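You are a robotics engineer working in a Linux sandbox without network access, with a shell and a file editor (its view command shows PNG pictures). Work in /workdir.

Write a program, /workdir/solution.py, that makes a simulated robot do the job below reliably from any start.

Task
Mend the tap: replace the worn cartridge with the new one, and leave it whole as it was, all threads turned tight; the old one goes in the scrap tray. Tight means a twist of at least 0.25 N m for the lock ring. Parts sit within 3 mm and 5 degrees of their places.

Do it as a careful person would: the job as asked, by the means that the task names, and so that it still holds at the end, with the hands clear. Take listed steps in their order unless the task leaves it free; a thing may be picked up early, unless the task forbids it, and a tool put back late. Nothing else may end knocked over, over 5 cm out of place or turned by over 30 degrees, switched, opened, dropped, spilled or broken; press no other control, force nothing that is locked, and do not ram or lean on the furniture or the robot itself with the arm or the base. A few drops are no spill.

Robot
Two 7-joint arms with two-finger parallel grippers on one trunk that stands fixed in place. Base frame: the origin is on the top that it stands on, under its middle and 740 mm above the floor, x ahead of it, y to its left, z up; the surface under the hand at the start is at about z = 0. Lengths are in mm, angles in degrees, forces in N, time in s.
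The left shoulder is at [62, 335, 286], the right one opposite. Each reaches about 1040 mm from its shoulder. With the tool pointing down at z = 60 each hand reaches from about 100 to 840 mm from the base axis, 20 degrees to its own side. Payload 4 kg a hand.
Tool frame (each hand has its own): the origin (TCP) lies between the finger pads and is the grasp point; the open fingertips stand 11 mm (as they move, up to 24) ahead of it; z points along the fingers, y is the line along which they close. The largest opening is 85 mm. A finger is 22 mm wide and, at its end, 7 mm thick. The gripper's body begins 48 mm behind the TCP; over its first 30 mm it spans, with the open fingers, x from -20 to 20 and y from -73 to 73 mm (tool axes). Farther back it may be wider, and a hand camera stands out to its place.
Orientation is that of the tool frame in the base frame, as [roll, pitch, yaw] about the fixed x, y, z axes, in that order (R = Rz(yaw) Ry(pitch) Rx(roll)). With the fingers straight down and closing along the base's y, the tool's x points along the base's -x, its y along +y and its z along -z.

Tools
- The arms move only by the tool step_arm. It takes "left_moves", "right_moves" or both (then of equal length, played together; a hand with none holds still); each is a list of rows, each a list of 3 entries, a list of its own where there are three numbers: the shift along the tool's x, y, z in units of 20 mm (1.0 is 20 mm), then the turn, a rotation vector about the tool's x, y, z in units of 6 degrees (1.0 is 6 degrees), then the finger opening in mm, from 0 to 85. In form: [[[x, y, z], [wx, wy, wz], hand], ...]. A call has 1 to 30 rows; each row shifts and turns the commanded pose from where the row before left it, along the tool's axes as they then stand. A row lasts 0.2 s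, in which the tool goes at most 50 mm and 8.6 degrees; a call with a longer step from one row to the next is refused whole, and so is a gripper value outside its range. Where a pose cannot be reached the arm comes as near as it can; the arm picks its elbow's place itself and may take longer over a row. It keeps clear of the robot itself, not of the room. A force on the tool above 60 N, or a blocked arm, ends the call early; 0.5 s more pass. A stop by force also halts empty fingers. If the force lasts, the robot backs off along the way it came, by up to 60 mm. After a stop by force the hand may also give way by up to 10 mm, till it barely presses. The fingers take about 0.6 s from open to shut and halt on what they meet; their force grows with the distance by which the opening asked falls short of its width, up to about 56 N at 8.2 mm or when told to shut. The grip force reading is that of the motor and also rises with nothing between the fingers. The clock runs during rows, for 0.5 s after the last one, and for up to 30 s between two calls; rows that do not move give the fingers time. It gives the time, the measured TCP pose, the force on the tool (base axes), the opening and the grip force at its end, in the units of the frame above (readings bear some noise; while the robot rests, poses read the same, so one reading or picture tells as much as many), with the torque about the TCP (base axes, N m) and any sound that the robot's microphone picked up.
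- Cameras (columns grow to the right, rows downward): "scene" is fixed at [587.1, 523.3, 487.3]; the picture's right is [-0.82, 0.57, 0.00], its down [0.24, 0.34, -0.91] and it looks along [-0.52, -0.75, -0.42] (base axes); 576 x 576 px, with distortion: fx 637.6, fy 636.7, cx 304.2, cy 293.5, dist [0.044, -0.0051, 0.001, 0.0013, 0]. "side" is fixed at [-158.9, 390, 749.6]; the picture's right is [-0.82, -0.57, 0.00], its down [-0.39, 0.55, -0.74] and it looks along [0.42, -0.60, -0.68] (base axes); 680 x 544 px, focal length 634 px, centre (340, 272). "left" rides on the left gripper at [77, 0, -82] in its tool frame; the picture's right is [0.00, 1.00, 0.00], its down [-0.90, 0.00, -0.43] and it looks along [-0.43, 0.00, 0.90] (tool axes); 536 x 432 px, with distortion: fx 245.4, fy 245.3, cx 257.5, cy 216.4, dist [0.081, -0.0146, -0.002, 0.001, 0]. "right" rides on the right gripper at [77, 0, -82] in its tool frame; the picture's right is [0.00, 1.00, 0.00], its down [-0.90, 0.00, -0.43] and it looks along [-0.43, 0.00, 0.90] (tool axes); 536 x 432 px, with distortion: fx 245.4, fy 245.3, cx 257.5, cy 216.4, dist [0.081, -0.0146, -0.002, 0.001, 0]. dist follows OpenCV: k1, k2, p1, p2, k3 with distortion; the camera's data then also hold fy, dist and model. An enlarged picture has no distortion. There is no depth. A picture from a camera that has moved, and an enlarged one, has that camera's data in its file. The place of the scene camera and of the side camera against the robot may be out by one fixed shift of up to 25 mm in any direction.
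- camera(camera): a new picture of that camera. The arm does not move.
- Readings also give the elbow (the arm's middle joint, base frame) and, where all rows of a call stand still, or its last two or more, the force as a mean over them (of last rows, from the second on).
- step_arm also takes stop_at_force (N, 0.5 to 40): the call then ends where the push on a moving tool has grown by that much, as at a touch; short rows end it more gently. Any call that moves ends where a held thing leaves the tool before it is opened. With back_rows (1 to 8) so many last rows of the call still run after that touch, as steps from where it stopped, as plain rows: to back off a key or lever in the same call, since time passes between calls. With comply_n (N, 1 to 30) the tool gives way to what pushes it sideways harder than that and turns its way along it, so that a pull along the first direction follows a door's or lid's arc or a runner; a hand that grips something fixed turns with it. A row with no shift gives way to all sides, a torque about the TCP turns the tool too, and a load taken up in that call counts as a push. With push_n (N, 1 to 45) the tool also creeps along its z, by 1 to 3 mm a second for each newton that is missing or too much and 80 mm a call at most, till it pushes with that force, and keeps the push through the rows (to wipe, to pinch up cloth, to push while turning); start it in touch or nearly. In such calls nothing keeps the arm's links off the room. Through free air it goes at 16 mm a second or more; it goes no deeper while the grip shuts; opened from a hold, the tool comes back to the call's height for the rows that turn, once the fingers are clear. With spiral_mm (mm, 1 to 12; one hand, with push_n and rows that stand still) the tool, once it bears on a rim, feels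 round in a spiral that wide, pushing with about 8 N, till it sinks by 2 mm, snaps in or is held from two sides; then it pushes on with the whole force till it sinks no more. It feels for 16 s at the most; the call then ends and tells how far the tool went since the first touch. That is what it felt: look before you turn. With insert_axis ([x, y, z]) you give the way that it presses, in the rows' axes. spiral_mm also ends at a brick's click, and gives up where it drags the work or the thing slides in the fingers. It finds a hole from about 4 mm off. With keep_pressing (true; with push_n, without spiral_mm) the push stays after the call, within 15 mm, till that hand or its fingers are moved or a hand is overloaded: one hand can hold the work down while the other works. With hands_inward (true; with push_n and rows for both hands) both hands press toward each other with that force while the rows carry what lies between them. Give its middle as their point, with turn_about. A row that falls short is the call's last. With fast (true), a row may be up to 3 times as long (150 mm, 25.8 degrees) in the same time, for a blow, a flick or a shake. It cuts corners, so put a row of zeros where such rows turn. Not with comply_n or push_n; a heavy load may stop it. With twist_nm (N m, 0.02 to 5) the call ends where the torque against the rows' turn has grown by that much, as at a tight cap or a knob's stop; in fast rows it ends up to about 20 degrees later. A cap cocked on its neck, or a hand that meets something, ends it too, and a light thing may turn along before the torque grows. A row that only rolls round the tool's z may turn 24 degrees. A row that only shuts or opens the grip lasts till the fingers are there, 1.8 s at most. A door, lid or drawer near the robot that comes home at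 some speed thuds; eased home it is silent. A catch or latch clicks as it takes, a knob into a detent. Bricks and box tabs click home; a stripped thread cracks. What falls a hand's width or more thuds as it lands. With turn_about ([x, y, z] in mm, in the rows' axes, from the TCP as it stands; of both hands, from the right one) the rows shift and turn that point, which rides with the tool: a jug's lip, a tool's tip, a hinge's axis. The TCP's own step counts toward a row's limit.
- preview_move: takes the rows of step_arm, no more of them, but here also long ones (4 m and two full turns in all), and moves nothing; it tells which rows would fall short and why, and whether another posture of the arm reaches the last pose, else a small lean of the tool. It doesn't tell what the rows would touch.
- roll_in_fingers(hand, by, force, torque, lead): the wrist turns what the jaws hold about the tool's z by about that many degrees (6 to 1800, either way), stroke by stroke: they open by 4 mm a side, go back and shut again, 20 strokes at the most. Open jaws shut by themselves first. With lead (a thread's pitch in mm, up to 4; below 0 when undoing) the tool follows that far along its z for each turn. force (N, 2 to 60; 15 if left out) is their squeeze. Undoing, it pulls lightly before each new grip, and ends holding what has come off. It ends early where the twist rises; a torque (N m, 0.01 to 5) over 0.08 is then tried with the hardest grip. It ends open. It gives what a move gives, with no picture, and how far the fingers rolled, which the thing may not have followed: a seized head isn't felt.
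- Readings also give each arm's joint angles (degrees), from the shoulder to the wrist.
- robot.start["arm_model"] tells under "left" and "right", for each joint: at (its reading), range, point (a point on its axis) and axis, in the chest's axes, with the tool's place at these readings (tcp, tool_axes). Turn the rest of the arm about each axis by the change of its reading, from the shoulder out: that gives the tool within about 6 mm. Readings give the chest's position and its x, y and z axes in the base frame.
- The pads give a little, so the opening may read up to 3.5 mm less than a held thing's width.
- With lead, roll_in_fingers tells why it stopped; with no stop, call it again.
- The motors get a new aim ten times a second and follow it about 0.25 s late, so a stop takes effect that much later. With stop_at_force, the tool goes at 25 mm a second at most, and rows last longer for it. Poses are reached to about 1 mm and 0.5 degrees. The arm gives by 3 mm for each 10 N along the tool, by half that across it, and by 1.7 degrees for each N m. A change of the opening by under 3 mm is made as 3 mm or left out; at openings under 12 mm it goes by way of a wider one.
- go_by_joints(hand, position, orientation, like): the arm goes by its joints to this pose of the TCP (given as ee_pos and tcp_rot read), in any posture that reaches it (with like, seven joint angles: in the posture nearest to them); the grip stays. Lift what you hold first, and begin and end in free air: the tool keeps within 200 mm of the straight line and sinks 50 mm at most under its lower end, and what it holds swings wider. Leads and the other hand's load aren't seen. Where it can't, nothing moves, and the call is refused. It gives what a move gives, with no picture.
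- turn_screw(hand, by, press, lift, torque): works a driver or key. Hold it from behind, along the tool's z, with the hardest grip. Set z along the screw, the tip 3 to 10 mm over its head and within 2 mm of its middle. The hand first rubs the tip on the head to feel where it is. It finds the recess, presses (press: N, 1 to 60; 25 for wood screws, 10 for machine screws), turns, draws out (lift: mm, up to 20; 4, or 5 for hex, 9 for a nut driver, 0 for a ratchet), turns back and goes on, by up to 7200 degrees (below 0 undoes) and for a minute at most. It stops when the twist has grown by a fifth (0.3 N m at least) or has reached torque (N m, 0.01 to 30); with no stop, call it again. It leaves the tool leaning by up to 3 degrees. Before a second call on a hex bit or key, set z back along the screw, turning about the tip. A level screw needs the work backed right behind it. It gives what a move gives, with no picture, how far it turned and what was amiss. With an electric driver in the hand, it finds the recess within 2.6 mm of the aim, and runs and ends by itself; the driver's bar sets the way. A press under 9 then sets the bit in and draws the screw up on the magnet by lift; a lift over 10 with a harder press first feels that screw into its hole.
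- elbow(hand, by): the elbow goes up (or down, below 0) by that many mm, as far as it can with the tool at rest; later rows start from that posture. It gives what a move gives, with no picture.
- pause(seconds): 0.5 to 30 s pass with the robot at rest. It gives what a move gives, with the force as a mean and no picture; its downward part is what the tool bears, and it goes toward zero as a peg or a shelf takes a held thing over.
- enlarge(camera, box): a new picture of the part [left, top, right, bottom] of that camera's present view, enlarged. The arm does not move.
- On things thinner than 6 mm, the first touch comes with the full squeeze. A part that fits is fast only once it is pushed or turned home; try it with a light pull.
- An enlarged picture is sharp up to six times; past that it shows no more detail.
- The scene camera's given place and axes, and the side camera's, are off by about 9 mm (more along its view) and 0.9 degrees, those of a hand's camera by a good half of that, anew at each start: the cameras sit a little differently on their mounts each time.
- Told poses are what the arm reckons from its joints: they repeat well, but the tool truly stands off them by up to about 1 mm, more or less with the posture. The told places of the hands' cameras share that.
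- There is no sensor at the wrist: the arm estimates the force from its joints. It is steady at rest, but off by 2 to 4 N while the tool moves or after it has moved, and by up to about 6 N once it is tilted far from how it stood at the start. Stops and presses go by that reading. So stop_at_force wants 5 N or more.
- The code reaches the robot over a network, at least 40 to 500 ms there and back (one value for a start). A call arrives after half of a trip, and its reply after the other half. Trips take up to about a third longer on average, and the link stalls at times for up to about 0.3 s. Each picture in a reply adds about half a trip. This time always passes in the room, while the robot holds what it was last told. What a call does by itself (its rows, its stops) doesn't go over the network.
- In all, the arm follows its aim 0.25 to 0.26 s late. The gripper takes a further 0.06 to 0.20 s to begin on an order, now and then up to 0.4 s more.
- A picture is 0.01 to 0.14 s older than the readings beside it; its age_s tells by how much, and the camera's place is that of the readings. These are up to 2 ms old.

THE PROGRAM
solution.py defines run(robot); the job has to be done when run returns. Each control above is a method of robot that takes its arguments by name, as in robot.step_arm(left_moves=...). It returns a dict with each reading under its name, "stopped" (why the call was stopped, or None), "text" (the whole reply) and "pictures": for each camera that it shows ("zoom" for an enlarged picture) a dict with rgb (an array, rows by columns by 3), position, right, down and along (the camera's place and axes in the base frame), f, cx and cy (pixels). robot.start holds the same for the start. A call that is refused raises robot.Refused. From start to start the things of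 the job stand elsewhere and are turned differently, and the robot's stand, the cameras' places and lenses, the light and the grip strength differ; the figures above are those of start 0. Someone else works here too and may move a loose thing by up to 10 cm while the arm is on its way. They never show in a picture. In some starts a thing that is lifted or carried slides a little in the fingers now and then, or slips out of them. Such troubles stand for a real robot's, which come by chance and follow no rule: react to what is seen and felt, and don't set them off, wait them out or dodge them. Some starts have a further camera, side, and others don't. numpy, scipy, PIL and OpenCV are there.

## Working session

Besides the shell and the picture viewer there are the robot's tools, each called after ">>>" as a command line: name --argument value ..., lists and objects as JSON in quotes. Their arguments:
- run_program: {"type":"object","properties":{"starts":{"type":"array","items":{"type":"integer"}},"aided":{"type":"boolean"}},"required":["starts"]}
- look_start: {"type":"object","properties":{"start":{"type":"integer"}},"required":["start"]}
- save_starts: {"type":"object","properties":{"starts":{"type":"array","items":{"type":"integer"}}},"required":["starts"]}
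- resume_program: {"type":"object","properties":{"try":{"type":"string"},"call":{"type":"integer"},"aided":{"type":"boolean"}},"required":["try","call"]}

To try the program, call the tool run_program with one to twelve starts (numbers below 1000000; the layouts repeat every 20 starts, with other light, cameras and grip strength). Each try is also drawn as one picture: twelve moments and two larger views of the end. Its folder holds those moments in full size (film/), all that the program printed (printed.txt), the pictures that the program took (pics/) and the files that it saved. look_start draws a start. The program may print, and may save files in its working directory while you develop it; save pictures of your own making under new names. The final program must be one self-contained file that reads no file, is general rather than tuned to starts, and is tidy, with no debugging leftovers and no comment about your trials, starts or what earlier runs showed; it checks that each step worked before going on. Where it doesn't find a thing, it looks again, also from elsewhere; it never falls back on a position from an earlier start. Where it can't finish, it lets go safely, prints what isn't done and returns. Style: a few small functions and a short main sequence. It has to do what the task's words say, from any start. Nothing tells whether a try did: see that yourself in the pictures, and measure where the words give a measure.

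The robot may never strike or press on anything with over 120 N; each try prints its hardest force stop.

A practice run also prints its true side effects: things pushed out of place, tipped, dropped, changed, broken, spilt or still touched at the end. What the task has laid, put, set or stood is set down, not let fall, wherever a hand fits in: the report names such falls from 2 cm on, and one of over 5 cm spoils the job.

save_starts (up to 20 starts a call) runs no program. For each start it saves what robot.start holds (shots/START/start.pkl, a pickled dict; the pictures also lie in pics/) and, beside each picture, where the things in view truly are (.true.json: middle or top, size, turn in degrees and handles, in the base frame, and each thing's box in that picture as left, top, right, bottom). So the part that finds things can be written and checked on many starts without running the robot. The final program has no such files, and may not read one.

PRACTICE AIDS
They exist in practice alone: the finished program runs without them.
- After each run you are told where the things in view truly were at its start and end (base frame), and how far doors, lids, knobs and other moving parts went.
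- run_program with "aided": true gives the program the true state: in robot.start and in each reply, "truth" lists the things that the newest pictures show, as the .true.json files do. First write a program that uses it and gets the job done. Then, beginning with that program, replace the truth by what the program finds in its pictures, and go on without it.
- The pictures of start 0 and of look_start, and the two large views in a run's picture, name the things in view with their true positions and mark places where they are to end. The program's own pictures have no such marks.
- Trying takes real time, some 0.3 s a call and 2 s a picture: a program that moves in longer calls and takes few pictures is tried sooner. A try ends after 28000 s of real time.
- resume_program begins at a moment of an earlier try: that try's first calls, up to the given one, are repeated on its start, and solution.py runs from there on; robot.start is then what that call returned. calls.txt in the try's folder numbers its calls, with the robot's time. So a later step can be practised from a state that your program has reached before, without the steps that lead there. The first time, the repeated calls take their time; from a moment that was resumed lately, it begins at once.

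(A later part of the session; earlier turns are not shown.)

```bash
cd /workdir; cat dev/src/20_arm.py dev/src/30_view.py
```

```text
# ---------------------------------------------------------------- the arms

UPPER_ARM, FOREARM, HAND_LENGTH = 421.0, 314.5, 309.5


def tip_ahead(opening):
    """How far the fingertips stand ahead of the TCP."""
    return np.sqrt(57.0 ** 2 - (opening / 2 - 6) ** 2) - 33.0


def fingertips(point, rot, opening):
    """The tool's pose that has the lowest corner of the fingertips level with a point."""
    corner = 11 * abs(rot.apply([1, 0, 0])[2])
    return Pose(point + corner * UP, rot).backed(tip_ahead(opening))


def hand_balls(pose, opening):
    """The hand as balls: rows of x, y, z, radius."""
    w, tip = opening / 2, tip_ahead(opening)
    side = [(x, w + 4, tip - z, 6) for x in (-6, 6) for z in (6, 16)]
    side += [(0, w + 11, tip - 36, 16), (0, w / 2 + 32, tip - 56, 20), (0, w / 4 + 42, -62, 21), (52, 25, -150, 27)]
    middle = [(0, 0, -70, 30), (0, 0, -100, 42), (0, 0, -135, 47), (0, 0, -175, 49), (0, 0, -220, 50),
              (0, 0, -265, 52), (0, 0, -310, 58), (81, 0, -92, 22), (55, 0, -108, 16)]
    balls = np.array(side + [(x, -y, z, r) for x, y, z, r in side] + middle, float)
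    return np.c_[pose.apply(balls[:, :3]), balls[:, 3]]


class Link:
    """The robot, its newest reading and the sounds heard since they were last asked for."""

    def __init__(self, robot):
        self.robot, self.reading, self.sounds = robot, robot.start, ""

    def call(self, name, **arguments):
        self.reading = getattr(self.robot, name)(**arguments)
        self.sounds += " " + str(self.reading.get("heard", ""))
        return self.reading

    def heard(self, sound):
        sounds, self.sounds = self.sounds, ""
        return sound in sounds


class Arm:
    """One arm, moved in the base frame. `load` is the part it holds and `hold` that part's pose in the tool."""

    def __init__(self, link, side):
        self.link, self.side = link, side
        self.sign = 1 if side == "right" else -1
        self.shoulder = np.array([60.0, -330.0 * self.sign, 286.0])
        self.opening, self.load, self.hold = 85.0, None, None

    def read(self, name):
        return np.array(self.link.reading[f"{self.side}_{name}"], float)

    @property
    def pose(self):
        return Pose(self.read("ee_pos"), Rot.from_euler("xyz", self.read("tcp_rot"), degrees=True))

    @property
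    def z(self):
        return self.read("ee_pos")[2]

    @property
    def lift(self):
        """The upward force on the tool."""
        return self.read("wrist_force")[2]

    def balls(self, pose):
        if self.load is None:
            return hand_balls(pose, self.opening)
        return np.r_[hand_balls(pose, self.load.width), part_balls(self.load, pose * self.hold)]

    def body(self):
        """The whole arm as balls, as it stands."""
        joints = [self.shoulder, self.read("elbow"), self.pose.backed(HAND_LENGTH).p]
        links = np.vstack([np.linspace(a, b, 8) for a, b in zip(joints, joints[1:])])
        return np.r_[hand_balls(self.pose, self.read("opening")), np.c_[links, np.full(len(links), 55)]]

    def outward(self, pose):
        return bearing(pose.backed(HAND_LENGTH).p - self.shoulder)

    def posture(self, pose, twist=160):
        """Joint angles with the elbow up, or None where the pose is not comfortably in reach."""
        wrist = pose.backed(HAND_LENGTH).p - self.shoulder
        d = np.linalg.norm(wrist)
        if not 253 < d < 715 or np.hypot(*wrist[:2]) < 90 or abs(bearing(wrist)) > 150:
            return None
        bend = np.degrees(np.arccos((d * d - UPPER_ARM ** 2 - FOREARM ** 2) / (2 * UPPER_ARM * FOREARM)))
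        rise = np.degrees(np.arccos(wrist[2] / d) - np.arcsin(FOREARM * np.sin(np.radians(bend)) / d))
        forearm = Rot.from_euler("ZY", [bearing(wrist), rise + bend], degrees=True)
        m = (forearm.inv() * pose.rot * spin(180)).as_matrix()
        swivel = (bearing(m[:2, 2]) + 90) % 180 - 90
        nod = np.degrees(np.arctan2(m[:2, 2] @ heading(swivel), m[2, 2]))
        both = np.degrees(np.arctan2(m[1, 0] - m[0, 1], m[0, 0] + m[1, 1]))
        if abs(nod) > 110 or abs(both) > twist:
            return None
        s = self.sign
        return [s * bearing(wrist), rise, 0.0, bend, -s * swivel, nod, -s * wrap(both - swivel)]

    def line(self, start, end, step=40.0):
        """Poses on the straight way between two poses, turning the way round that the wrist allows."""
        (yaw0, tilt0), (yaw1, tilt1) = yaw_and_tilt(start.rot), yaw_and_tilt(end.rot)
        turn = wrap(yaw1 - yaw0)
        if abs(turn) > 15 or np.hypot(*(end.p - start.p)[:2]) > 150:
            out0, out1 = self.outward(start), self.outward(end)
            twist = self.sign * self.read("joint angles")[6]
            turn = wrap(out1 - out0) + wrap(yaw1 - out1) - (twist + wrap(yaw0 - out0 - twist))
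        angle = np.hypot(turn, np.degrees(np.linalg.norm(tilt1 - tilt0)))
        n = int(np.ceil(max(np.linalg.norm(end.p - start.p) / step, angle / 7, 1)))
        return [Pose(start.p + t * (end.p - start.p),
                     Rot.from_rotvec(tilt0 + t * (tilt1 - tilt0)) * downward(yaw0 + t * turn))
                for t in np.linspace(0, 1, n + 1)]

    def row(self, shift=(0, 0, 0), turn=(0, 0, 0)):
        return [[float(v) / 20 for v in shift], [float(v) / 6 for v in turn], 0.0 if self.load else float(self.opening)]

    def check_grip(self):
        if self.load and self.read("opening") < self.load.width - 6:
            part, self.load = self.load, None
            raise Dropped(f"the {part.name} slipped out of the fingers")

    def play(self, rows, **options):
        """Runs rows; gives the reason if they were stopped."""
        for i in range(0, len(rows), 30):
            stopped = self.link.call("step_arm", **{f"{self.side}_moves": rows[i:i + 30]}, **options)["stopped"]
            self.check_grip()
            if stopped:
                return stopped
        return None

    def move(self, pose, step=40.0, **options):
        """Goes straight to a pose; tells whether nothing stopped it."""
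        for _ in range(3):
            way = self.line(self.pose, pose, step)
            steps = [a.inverse() * b for a, b in zip(way, way[1:])]
            stopped = self.play([self.row(s.p, s.rot.as_rotvec(degrees=True)) for s in steps], **options)
            if not stopped or "left the tool" not in stopped:
                break
        return not stopped

    def settle(self, pose, within=0.6):
        for _ in range(4):
            if self.pose.off(pose) > within:
                self.move(pose, 10)

    def nudge(self, up):
        """Shifts the commanded pose up or down, which keeps whatever force the arm already exerts."""
        self.play([self.row(self.pose.rot.inv().apply(up * UP))])

    def touch(self, z, force=6.0):
        """Sinks until something is felt; False if it reached z untouched."""
        return not self.move(self.pose.level(z), 3, stop_at_force=force)

    def jaws(self, opening):
        self.load, self.opening = None, opening
        self.play([self.row()])

    def reach(self, pose):
        """Moves through free air; tells whether the arm got there."""
        if self.pose.off(pose) > 1.5 and not self.move(pose):
            raise Trouble("the hand met something on its way")
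        return self.pose.off(pose) < 5

    def swing(self, pose):
        """Goes by the joints, in free air, into the posture with the elbow up; False if it is refused."""
        like = self.posture(pose, 180)
        if like is None:
            return False
        try:
            self.link.call("go_by_joints", hand=self.side, position=pose.p.tolist(), like=[float(v) for v in like],
                           orientation=pose.rot.as_euler("xyz", degrees=True).tolist())
        except self.link.robot.Refused:
            return False
        self.check_grip()
        return True

    def square(self):
        """Brings the elbow back over the hand, from where turns of the wrist make it wander."""
        if abs(self.read("joint angles")[2]) > 20:
            self.swing(self.pose.raised(20))
        return True


# ---------------------------------------------------------------- fitting shapes to pictures

COLOURS = ("table", "grey", "blue", "red", "tan", "brass")


def twist(six):
    return Pose(six[:3], Rot.from_rotvec(six[3:], degrees=True))


def camera_pose(shot):
    axes = np.array([shot["right"], shot["down"], shot["along"]], float).T
    return Pose(np.array(shot["position"], float), Rot.from_matrix(axes))


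def colour_layers(tint):
    """A mask for each of COLOURS, from how far the tint is redder and bluer than the table's."""
    red, blue = np.moveaxis(tint, -1, 0)
    pink = red + 0.55 * blue
    return np.pad([(abs(pink) < 0.06) & (abs(blue - 0.05) < 0.18), (abs(pink - 0.16) < 0.1) & (blue > -0.08),
                   blue - red > 0.35, (red > 0.45) & (blue > -0.08), (red > 0.14) & (abs(blue + 0.17) < 0.13),
                   blue < -0.3], ((0, 0), (1, 1), (1, 1)))


def paint_of(shape):
    """Points inside a shape and the colours that they show."""
    return (np.vstack([solid.flesh for solid in shape]),
            np.array([COLOURS.index(solid.colour) for solid in shape for _ in solid.flesh]))


class View:
    """An enlarged picture and the pose of the camera that took it."""

    def __init__(self, shot, mount, table):
        self.camera = camera_pose(shot) * mount
        self.f, self.centre = shot["f"], np.float32([shot["cx"], shot["cy"]]) - 0.5
        light = cv2.GaussianBlur(np.log(np.asarray(shot["rgb"], np.float32) + 25), (0, 0), 1.0)
        dx, dy = (cv2.Sobel(light, -1, *axis) for axis in ((1, 0), (0, 1)))
        self.grain = np.dstack([(dx * dx - dy * dy).sum(axis=2), (2 * dx * dy).sum(axis=2)])
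        self.contrast = np.linalg.norm(self.grain, axis=2) ** 0.5
        self.faint = max(3 * np.percentile(self.contrast, 30), 0.08)
        self.tint = light[..., ::2] - light[..., 1:2]
        self.colours = colour_layers(self.tint - table)

    def pixels(self, seen):
        """Pixels of points that are given in the camera's frame."""
        return self.centre + self.f * seen[..., :2] / np.maximum(seen[..., 2:], 1)

    def look_up(self, layers, which, seen):
        """The values that layers of the picture's size have at points in the camera's frame; 0 outside."""
        column, row = np.moveaxis(self.pixels(seen) + 1.5, -1, 0)
        return layers[which, np.clip(row, 0, layers.shape[1] - 1).astype(int),
                      np.clip(column, 0, layers.shape[2] - 1).astype(int)]

    def nearness(self, blur):
        """A layer for each of eight directions: how near a pixel is to an edge that runs that way."""
        angle = np.arctan2(self.grain[..., 1], self.grain[..., 0])
        dx, dy = (np.int16(1000 * self.contrast * part(angle / 2)) for part in (np.cos, np.sin))
        edges = cv2.Canny(dx, dy, 1000 * self.faint, 2000 * self.faint, L2gradient=True) > 0
        layers = []
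        for direction in np.arange(8) * np.pi / 4:
            distance = cv2.distanceTransform(np.uint8(~(edges & (np.cos(angle - direction) > 0.8))), cv2.DIST_L2, 3)
            near = np.exp(-0.5 * (np.minimum(distance, 99) / blur) ** 2)
            layers.append(near - 0.7 * cv2.blur(near, (int(10 * blur) | 1,) * 2))
        return np.pad(layers, ((0, 0), (1, 1), (1, 1)))

    def scan(self, shape, poses, shifts, blur):
        """How well the picture shows a shape, to within `blur`, at each pose moved by each shift."""
        distance = np.median([np.linalg.norm(pose.p - self.camera.p) for pose in poses])
        layers = np.vstack([self.nearness(max(blur * self.f / distance, 1)), self.colours])
        flesh, paint = paint_of(shape)
        shifts, scores = self.camera.rot.inv().apply(shifts).astype(np.float32), []
        for pose in poses:
            seen = self.camera.inverse() * pose
            points, normals = outline(shape, seen.inverse().p, 140)
            across = seen.rot.apply(normals)
            which = np.r_[np.rint(np.arctan2(across[:, 1], across[:, 0]) * 8 / np.pi).astype(int) % 8, 8 + paint]
            values = self.look_up(layers, which[:, None], np.float32(seen.apply(np.r_[points, flesh]))[:, None] + shifts)
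            scores.append(values[:len(points)].mean(axis=0) + 0.3 * values[len(points):].mean(axis=0))
        return np.array(scores)

    def match(self, shape, seen, reach):
        """Looks across each edge of a shape, whose pose is given in the camera's frame, for an edge of the picture.

        Gives the points, the planes through the eye in which the edges were found, and how plain they were.
        """
        points, normals = outline(shape, seen.inverse().p)
        spots, across = self.pixels(seen.apply(points)), seen.rot.apply(normals)[:, :2]
        inside = np.all((spots > 4) & (spots < np.array(self.contrast.shape[::-1]) - 5), axis=1)
        points, spots, across = points[inside], spots[inside], across[inside]
        if not len(points):
            return points, points, np.zeros(0)
        across /= np.linalg.norm(across, axis=1, keepdims=True)
        span = np.maximum(reach * self.f / seen.apply(points)[:, 2:], 1.5)
        steps = np.arange(-int(span.max()) - 2, int(span.max()) + 3)
        line = (spots[:, None] + steps[:, None] * across[:, None]).astype(np.float32)
        doubled = np.c_[across[:, 0] ** 2 - across[:, 1] ** 2, 2 * across[:, 0] * across[:, 1]]
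        grain = cv2.remap(self.grain, line, None, cv2.INTER_LINEAR)
        along = np.einsum("ijk,ik->ij", grain, doubled)
        edge = np.sqrt(np.maximum(along, 0))
        before, here, after = edge[:, :-2], edge[:, 1:-1], edge[:, 2:]
        peak = (here > before) & (here >= after) & (along > 0.75 * np.linalg.norm(grain, axis=2))[:, 1:-1]
        offset = steps[1:-1] + 0.5 * (after - before) / np.maximum(2 * here - before - after, 1e-6)
        plain = peak * (here > self.faint) * (np.abs(offset) < span) * here / (here + 2 * self.faint)
        best = np.arange(len(points)), np.argmax(plain * np.exp(-(offset / span) ** 2), axis=1)
        found = (spots + np.where(plain[best] > 0, offset[best], 0)[:, None] * across - self.centre) / self.f
        planes = np.c_[across, -np.sum(across * found, axis=1)]
        return points, planes / np.linalg.norm(planes, axis=1, keepdims=True), plain[best]

    def agreement(self, shape, pose, reach):
        """From 0 to 1: how much of a shape's edges and colours the picture shows where they should be."""
        seen = self.camera.inverse() * pose
        plain = self.match(shape, seen, reach)[2]
        flesh, paint = paint_of(shape)
        coloured = self.look_up(self.colours, paint, seen.apply(flesh)).mean()
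        return np.count_nonzero(plain) / max(len(plain), 60) * min(0.3 + 1.4 * coloured, 1)


def refine(views, shape, pose, slack, reaches=(3, 2, 1.2, 0.8, 0.6), mount_slack=(0,) * 6):
    """Draws a shape onto the edges in the pictures; gives its pose and the correction of the camera's mount.

    The slacks say how far each may be off, along and about x, y and z of the base and of the camera.
    """
    slack, x = np.array([*slack, *mount_slack], float), np.zeros(12)

    def changed(x):
        change = twist((x * slack)[:6])
        return Pose(pose.p + change.p, change.rot * pose.rot), twist((x * slack)[6:])

    def seen(x):
        thing, mount = changed(x)
        return [(view.camera * mount).inverse() * thing for view in views]

    def misses(x):
        return np.concatenate([np.einsum("ij,ij->i", s.apply(m[0]), m[1]) for s, m in zip(seen(x), matches)])

    for reach in reaches:
        matches = [view.match(shape, s, reach) for view, s in zip(views, seen(x))]
        miss, plain = misses(x), np.concatenate([m[2] for m in matches])
        slopes = np.transpose([(misses(x + d) - miss) * 100 if s else 0 * miss for d, s in zip(np.eye(12) / 100, slack)])
        change = np.zeros(12)
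        for _ in range(6):
            weighted = slopes.T * (plain / (1 + (3 * (miss + slopes @ change) / reach) ** 2))
            change = -np.linalg.solve(weighted @ slopes + np.eye(12), weighted @ miss + x)
        x = x + change
    return changed(x)


def grid(radius, step):
    """Level shifts that fill a square."""
    line = np.arange(-radius + step / 2, radius, step)
    return np.array([(x, y, 0) for x in line for y in line])


def locate(views, shape, poses, shifts, step, slack, count=5, **mount):
    """Tries every pose with every shift and refines the likeliest; gives (agreement, pose, mount), the best first."""
    scores = sum(view.scan(shape, poses, shifts, 0.75 * step) for view in views)
    found = []
    for i in np.argsort(-scores.max(axis=1))[:count]:
        pose = Pose(poses[i].p + shifts[scores[i].argmax()], poses[i].rot)
        reaches = step * np.array([1.5, 1.2, 0.9, 0.6, 0.4, 0.3])
        pose, change = refine(views, shape, pose, slack, reaches, **mount)
        seen = pose if not mount else None
        found.append((np.mean([view.agreement(shape, pose, reaches[-1]) for view in views]), pose, change))
    return sorted(found, key=lambda f: -f[0])
```

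```bash
cd /workdir; cat dev/src/50_job.py
```

```text
# ---------------------------------------------------------------- planning

HIGH = 440.0
REST = {"left": Pose(np.array([320.0, 560.0, 400.0]), downward(130)),
        "right": Pose(np.array([480.0, -400.0, 400.0]), downward(0))}


def opening_for(part):
    return part.width + 24.0


def hold_on(part, turn, lean=0.0):
    """The pose of a part in the tool when it is held from a given side."""
    return fingertips(part.tips * UP, downward(turn, lean), part.width).inverse()


class Room:
    """Where the things are, and where that leaves room for a hand."""

    def __init__(self):
        self.at = {TRUNK: standing((0, 0))}
        self.fitted = [WORN, RING, DOME, LEVER]

    def seat(self, part):
        return self.at[TAP] * standing((0, 0), part.front, part.seat)

    def things(self):
        return {**self.at, **{part: self.seat(part) for part in self.fitted if TAP in self.at}}

    def gaps(self, balls, but=()):
        return np.min([gaps(balls, thing, pose) for thing, pose in self.things().items() if thing not in but], axis=0)

    def leeway(self, arm, pose, opening, but=()):
        """The hand's clearance at a pose and on its way there from behind and above; -inf out of reach."""
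        way = [pose, pose.backed(70)]
        if any(arm.posture(q) is None for q in way):
            return -np.inf
        way += [way[1].raised(by) for by in (60, 130)]
        return self.gaps(np.vstack([hand_balls(q, opening) for q in way]), but).min()

    def leeway_at_tap(self, arm, part, hold):
        return self.leeway(arm, self.seat(part) * hold.inverse(), opening_for(part), [TAP, part, *self.fitted])

    def grasp(self, arm, part, place):
        """The best hold on a part, and whether it will also do for working at the tap."""
        def judge(turn, lean):
            hold = hold_on(part, turn, lean)
            leeway = self.leeway(arm, place * hold.inverse(), opening_for(part), [part])
            direct = abs(lean) <= (0 if part is RING else 30) and self.leeway_at_tap(arm, part, hold) > 10
            return 3 * min(leeway, 15) - abs(lean) + 20 * direct - part.turns.index(turn) / 9, leeway, hold, direct

        for leans in ([0], [10, -10, 20, -20, 30, -30, 40, -40, 0]):
            _, leeway, hold, direct = max((judge(t, lean) for t in part.turns for lean in leans), key=lambda j: j[0])
            if direct and leeway > 12:
                break
        if leeway < 0:
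            raise Trouble(f"no way to get the fingers round the {part.name}")
        return hold, direct

    def plain(self, arm, part, place, turn):
        """Whether a part can be taken from straight above and brought to the tap like that."""
        hold = hold_on(part, turn)
        return min(self.leeway(arm, place * hold.inverse(), opening_for(part)), self.leeway_at_tap(arm, part, hold)) > 20

    def spot(self, arm, free):
        """A free place near the tap for the part in the hand, where it is easy to take again."""
        grid = np.array(list(itertools.product(range(100, 620, 20), range(-640, int(self.at[TAP].p[1]), 20))), float)
        reach = np.linalg.norm(grid - arm.shoulder[:2], axis=1)
        cost = np.linalg.norm(grid - self.at[TAP].p[:2], axis=1) + np.maximum(340 - reach, 0) / 2
        space = self.gaps(np.c_[grid, np.full(len(grid), 20), np.zeros(len(grid))])
        for elbow_room in (80, 60):
            for xy in grid[[i for i in np.argsort(cost) if space[i] > elbow_room and 270 < reach[i] < 600]]:
                for turn in (0, 30, -30, 60, -60, 90, -90, 135, -135, 180):
                    place = standing(xy, self.seat(arm.load).yaw + turn)
                    body = part_balls(arm.load, place)
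                    if (free(body) and self.gaps(body).min() > elbow_room - 40
                            and self.leeway(arm, place * arm.hold.inverse(), opening_for(arm.load)) > 20
                            and any(self.plain(arm, arm.load, place, turn) for turn in arm.load.turns)):
                        return place
        raise Trouble(f"no free place for the {arm.load.name}")

    def route(self, arm, other, goal):
        """The stops on the lowest clear way to above a pose: up, then across, with a detour if need be."""
        start, others = arm.pose, other.body()
        turning_points = [start.p, goal.p, *(arm.shoulder + at(330 * heading(a * arm.sign), 0) for a in (0, 35, -35))]
        detours = [[]] + [[Pose(p, rot)] for p in turning_points for rot in (goal.rot, start.rot)]
        heights = np.arange(max(arm.z, goal.p[2]), max(arm.z, HIGH) + 25, 25)
        for margin, detour, z in itertools.product((20, 5), detours, heights):
            corners = [q.level(z) for q in (start, *detour, goal)]
            legs = [arm.line(a, b, 25) for a, b in zip(corners, corners[1:])]
            across = [q for leg in legs for q in leg]
            if all(arm.posture(q, 180) for q in across):
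                balls = np.vstack([arm.balls(q) for q in across])
                if min(self.gaps(balls).min(), apart(balls, others)) > margin:
                    return [corners[0], *(q for leg in legs for q in leg[:0:-16][::-1])]
        raise Trouble("no clear way for the hand")

    def steadying(self, arm, other):
        """Where the idle hand can press on the tap's plate with its shut fingers, beside the other one."""
        others = np.vstack([other.body(), *(hand_balls(other.pose.raised(by), 85) for by in (0, 40, 80))])

        def judge(x, y, yaw, lean):
            pose = fingertips(self.at[TAP].apply([x, y, 18]), downward(yaw, lean), 0)
            way = [pose.raised(by) for by in (0, 50, 100, 170, 240)]
            if any(arm.posture(q) is None for q in way):
                return -np.inf, pose
            balls = np.vstack([hand_balls(q, 0) for q in way])
            clear = min(self.gaps(balls[balls[:, 2] > 36]).min() + 8, apart(hand_balls(pose, 0), others), 22)
            return clear - abs(wrap(yaw - bearing(arm.shoulder - pose.p))) / 20, pose

        points = [(x, side * y) for x, y in ((58, 42), (25, 45)) for side in (1, -1)]
        score, pose = max((judge(x, y, yaw, lean) for x, y in points for yaw in range(0, 360, 15)
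                           for lean in (20, 30, 40)), key=lambda j: j[0])
        if score < 3:
            raise Trouble("no room to hold the tap down")
        return pose


# ---------------------------------------------------------------- the job

class Job:
    def __init__(self, robot):
        self.link = Link(robot)
        self.hand, self.helper = Arm(self.link, "right"), Arm(self.link, "left")
        self.room = Room()
        self.thread, self.steadied = 0.0, False

    def travel(self, goal, arm=None):
        """Takes a hand to a pose in free air; an arm that gets stuck starts afresh from its place of rest."""
        arm = arm or self.hand
        for _ in range(3):
            stops = self.room.route(arm, self.helper if arm is self.hand else self.hand, goal)
            if all(arm.reach(stop) and arm.square() for stop in stops) and arm.reach(goal):
                return
            arm.move(arm.pose.level(HIGH))
            arm.swing(REST[arm.side]) or arm.swing(arm.pose)
        raise Trouble("a place is out of the hand's reach")

    def prepare(self):
        for arm in (self.helper, self.hand):
            arm.move(arm.pose.raised(50))
            if not arm.swing(REST[arm.side]):
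                self.travel(REST[arm.side], arm)
        self.eyes.survey()
        self.eyes.calibrate()

    # taking

    def over_tap(self, tool, height):
        """Hovers over a pose at the tap, a little back so that the camera sees its top, and measures the tap."""
        for _ in range(4):
            before = self.room.at[TAP]
            self.travel((before * tool * standing((-20 if self.hand.load else 0, 0))).raised(height))
            if self.eyes.measure_tap() and self.room.at[TAP].off(before) < 4:
                return self.room.at[TAP] * tool
        raise Trouble("the tap cannot be made out")

    def close_on(self, part, hold, pose):
        """Feels its way down round a part and grips it; tells whether the part is between the fingers."""
        hand = self.hand
        hand.move(pose.backed(35), 15)
        if hand.move(pose, 5, stop_at_force=8):
            hand.settle(pose)
            hand.jaws(0)
            if abs(hand.read("opening") - part.width) < 3:
                hand.load, hand.hold = part, hold
                return True
            hand.jaws(opening_for(part))
        hand.move(pose.backed(70), 15)
        return False

    def take_off(self, part):
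        hand = self.hand
        hand.opening = opening_for(part)
        if part is RING:
            turn = hand.outward(Pose(self.room.at[TAP].p, downward(0))) - STROKE / 2 - self.room.at[TAP].yaw
            hold = hold_on(part, turn)
        else:
            holds = [hold_on(part, turn) for turn in part.turns]
            hold = max(holds, key=lambda h: min(self.room.leeway_at_tap(hand, part, h), 20))
        for _ in range(4):
            pose = self.over_tap(standing((0, 0), part.front, part.seat) * hold.inverse(), 75)
            if not self.close_on(part, hold, pose):
                continue
            if self.unscrew(pose) if part is RING else self.pull(26 if part is WORN else 3):
                self.room.fitted.remove(part)
                hand.move(pose.raised(155 - part.seat if part is not WORN else 52), 10)
                return
            self.steady()
        raise Trouble(f"the {part.name} does not come off")

    def pull(self, stroke):
        """Pulls the gripped part up till it has come `stroke` and hangs free; gives up before the tap lifts."""
        hand, start, idle = self.hand, self.hand.pose, self.hand.lift
        while True:
            hand.nudge(1.0 if hand.z - start.p[2] < 2 else 2.5)
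            risen, force = hand.z - start.p[2], idle - hand.lift
            if risen > stroke and force < 8:
                return True
            if force > (45 if self.steadied else 21) or risen > stroke + (10 if self.steadied else 3):
                hand.touch(start.p[2] - 3, force)
                return False

    def steady(self):
        """Has the left hand press the tap's plate down, while the right one waits aside."""
        helper, pose = self.helper, self.room.steadying(self.helper, self.hand)
        self.let_go(None)
        if self.steadied:
            return
        self.travel(REST["right"])
        helper.opening, self.steadied = 0, True
        self.travel(pose.raised(110), helper)
        helper.move(pose.raised(20), 15)
        idle = helper.lift
        helper.touch(pose.p[2] - 8)
        for _ in range(8):
            if helper.lift - idle < 18:
                helper.nudge(-1.5)

    def release_tap(self):
        if self.steadied:
            self.travel(REST["right"])
            self.helper.move(self.helper.pose.raised(110), 15)
            self.travel(REST["left"], self.helper)
            self.steadied = False

    def pick_up(self, part):
        """Takes a loose part off the table; tells whether that hold will do at the tap."""
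        hand, room = self.hand, self.room
        hand.opening = opening_for(part)
        for _ in range(8):
            before = room.at[part]
            hold, direct = room.grasp(hand, part, before)
            self.travel((before * hold.inverse()).backed(75))
            if not self.eyes.measure(part):
                self.eyes.search(part)
            elif room.at[part].off(before) < 5 and self.close_on(part, hold, room.at[part] * hold.inverse()):
                del room.at[part]
                hand.move(hand.pose.raised(30), 10)
                return direct
        raise Trouble(f"the {part.name} cannot be picked up")

    # screwing

    def regrip(self, pose):
        self.hand.jaws(RING.width + 12)
        turn = wrap(self.hand.pose.yaw - pose.yaw + 180) + 180
        turn = turn - 360 if self.hand.sign * self.hand.read("joint angles")[6] < 0 else turn
        self.hand.play([self.hand.row(turn=[0, 0, turn / 15])] * 15)
        self.hand.settle(pose, 0.8)
        self.hand.jaws(0)
        if abs(self.hand.read("opening") - RING.width) > 3:
            raise Trouble("the fingers missed the lock ring")
        self.hand.load = RING

    def turn(self, angle, rate, torque):
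        """Screws in (undoes below 0), following the thread; gives the angle turned and whether it got stiff."""
        hand, before = self.hand, self.hand.pose.yaw
        n = int(np.ceil(abs(angle) / rate))
        stopped = hand.play([hand.row([0, 0, PITCH * angle / 360 / n], [0, 0, angle / n])] * n, twist_nm=torque)
        return (np.sign(angle) * (before - hand.pose.yaw) + 45) % 360 - 45, bool(stopped)

    def unscrew(self, start):
        """Undoes the ring stroke by stroke, under a light pull that frees it at the thread's end."""
        hand, turned = self.hand, 0.0
        for stroke in range(12):
            self.thread = turned
            if stroke:
                self.regrip(start.raised(PITCH * turned / 360))
                hand.nudge(2.0)
            else:
                turned += self.turn(-10, 2, 1.5)[0]
            turned += self.turn(-STROKE + 10 * (stroke == 0), 12, 1.0)[0]
            z = hand.z
            if z - start.p[2] > 4.5:
                hand.nudge(3)
                if hand.z - z > 1.5:
                    return True
                hand.nudge(-3)
        raise Trouble("the lock ring does not come off")

    def tighten(self):
        """Screws the ring down, slowly towards the thread's end, till the wrist feels that it is tight."""
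        hand, start, turned = self.hand, self.hand.pose, 0.0
        for stroke in range(12):
            if stroke:
                self.regrip(start.raised(-PITCH * turned / 360))
            hand.nudge(-0.5 if stroke else -2.0)
            angle, stiff = self.turn(STROKE, 12 if turned + STROKE < self.thread + 30 else 4, 0.35)
            turned += angle
            for _ in range(16 * stiff):
                hand.play([hand.row(turn=[0, 0, 1.5])])
                if hand.read("torque")[2] > TIGHT:
                    if turned < self.thread - 180:
                        raise Trouble("the lock ring binds before it is home")
                    return
        raise Trouble("the lock ring does not get tight")

    # putting

    def let_go(self, place):
        part = self.hand.load
        self.hand.jaws(opening_for(part))
        self.hand.move(self.hand.pose.backed(75), 20)
        if place is not None:
            self.room.at[part] = place

    def set_down(self, place):
        hand = self.hand
        pose = place * hand.hold.inverse()
        hand.move(pose.raised(15), 20)
        if not hand.touch(pose.p[2] - 8) or hand.z > pose.p[2] + 6:
            hand.move(pose.raised(75), 20)
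            return False
        self.let_go(place)
        return True

    def park(self):
        """Sets the part in the hand down on a free patch of the table."""
        part = self.hand.load
        for _ in range(3):
            place = self.room.spot(self.hand, self.eyes.free)
            self.travel((place * self.hand.hold.inverse()).raised(45))
            self.eyes.measure_hold()
            if self.set_down(place):
                return
            self.room.at[Thing(f"something at {place.p}", part.blocks)] = place
        raise Trouble(f"the {part.name} cannot be set down")

    def scrap(self):
        """Stands the worn cartridge in the tray."""
        hand, room = self.hand, self.room
        for _ in range(5):
            tray = room.at[TRAY]
            places = [tray * standing(xy, yaw, 4) for xy in [(0, 0), *(22 * heading(a) for a in range(0, 360, 45))]
                      for yaw in range(0, 360, 30)]
            place = max(places, key=lambda q: min(room.leeway(hand, q * hand.hold.inverse(), 34, [TRAY]), 30)
                        - np.linalg.norm(q.p - tray.p) / 10)
            self.travel((place * hand.hold.inverse()).raised(75))
            self.eyes.measure_hold()
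            if not self.eyes.measure(TRAY):
                self.eyes.search(TRAY)
            elif room.at[TRAY].off(tray) < 8 and self.set_down(place):
                return
        raise Trouble("the worn cartridge cannot be put into the tray")

    def lower_into_tap(self, part):
        """Lines the part up over the tap and lowers it; tells whether it went down to its seat."""
        hand, room = self.hand, self.room
        front = part.front
        if part is RING:
            start = hand.outward(Pose(room.at[TAP].p, downward(0))) + STROKE / 2
            front = start - room.at[TAP].yaw - hand.hold.inverse().yaw
        seat = standing((0, 0), front, part.seat)
        clear = (114 if part is NEW else 145) - part.seat
        self.over_tap(seat * hand.hold.inverse(), clear + 55)
        self.eyes.measure_hold()
        pose = room.at[TAP] * seat * hand.hold.inverse()
        hand.move(pose.raised(clear + 15), 15)
        hand.move(pose.raised(clear), 8)
        hand.settle(pose.raised(clear), 0.5)
        rest = pose.p[2] + {RING: 6, NEW: 22}.get(part, 1.5)
        hand.touch(rest - 6)
        if hand.z > rest + 3:
            hand.play([hand.row()] * 3, push_n=8, spiral_mm=3)
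            hand.touch(rest - 6)
        if hand.z < rest + 3:
            return pose
        hand.move(pose.raised(clear + 15), 10)
        return None

    def press(self, part, pose):
        """Presses the dome or the lever home with the fingertips, till it snaps."""
        hand = self.hand
        gap, top = (30.0, 24.5) if part is DOME else (0.0, 26.5)
        tips = fingertips(self.room.seat(part).apply(top * UP), downward(pose.yaw), gap)
        hand.jaws(opening_for(part))
        hand.move(tips.raised(18), 20)
        hand.jaws(gap)
        idle = hand.lift
        hand.touch(tips.p[2] - 4)
        snapped = self.link.heard("snap")
        while not snapped and hand.lift - idle < 50 and hand.z > tips.p[2] - 6:
            hand.nudge(-1.2)
            snapped = self.link.heard("snap")
        hand.move(tips.raised(50), 20)
        if not snapped:
            raise Trouble(f"the {part.name} does not snap home")

    def push_in(self, pose):
        """Pushes the cartridge down to the floor of its bore."""
        hand = self.hand
        for force in (25, 38):
            hand.touch(pose.p[2] - 12, force)
            if hand.z < pose.p[2] + 2.5:
                return
        raise Trouble("the new cartridge does not go home")

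    def fit(self):
        """Builds the part in the hand into the tap."""
        part = self.hand.load
        self.link.heard("snap")
        pose = next(filter(None, (self.lower_into_tap(part) for _ in range(4))), None)
        if pose is None:
            raise Trouble(f"the {part.name} does not go onto the tap")
        self.room.fitted.append(part)
        if part in (DOME, LEVER):
            self.press(part, pose)
        else:
            self.tighten() if part is RING else self.push_in(pose)
            self.let_go(None)

    def bring(self, part, put):
        """Takes a part and puts it where it belongs, fetching it again if it slips out on the way."""
        for _ in range(8):
            try:
                if part in self.room.fitted:
                    self.take_off(part)
                elif not self.pick_up(part) and put == self.fit:
                    self.park()
                    continue
                put()
                return self.release_tap()
            except Dropped as mishap:
                print(mishap)
                self.eyes.recover(part)
        raise Trouble(f"the {part.name} cannot be kept in the fingers")

    def withdraw(self):
        """Sets down whatever is still held and takes the hands clear."""
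        hand = self.hand
        with suppress(Trouble, self.link.robot.Refused):
            if hand.load and hand.load not in self.room.fitted:
                hand.move(hand.pose.raised(60), 10, stop_at_force=15)
                self.park()
        with suppress(Trouble):
            if hand.load:
                hand.touch(0)
        hand.jaws(85)
        hand.move(hand.pose.level(max(hand.z, 320)), 25)
        with suppress(Trouble):
            self.release_tap()


STROKE, PITCH, TIGHT = 230.0, 2.0, 0.65


def run(robot):
    job = Job(robot)
    steps = [(LEVER, job.park), (DOME, job.park), (RING, job.park), (WORN, job.scrap),
             (NEW, job.fit), (RING, job.fit), (DOME, job.fit), (LEVER, job.fit)]
    try:
        job.prepare()
        while steps:
            job.bring(*steps[0])
            del steps[0]
    except (Trouble, robot.Refused) as trouble:
        print(f"Stopped: {trouble}. Not done: " + ", ".join(f"{put.__name__} the {part.name}" for part, put in steps))
    job.withdraw()
```

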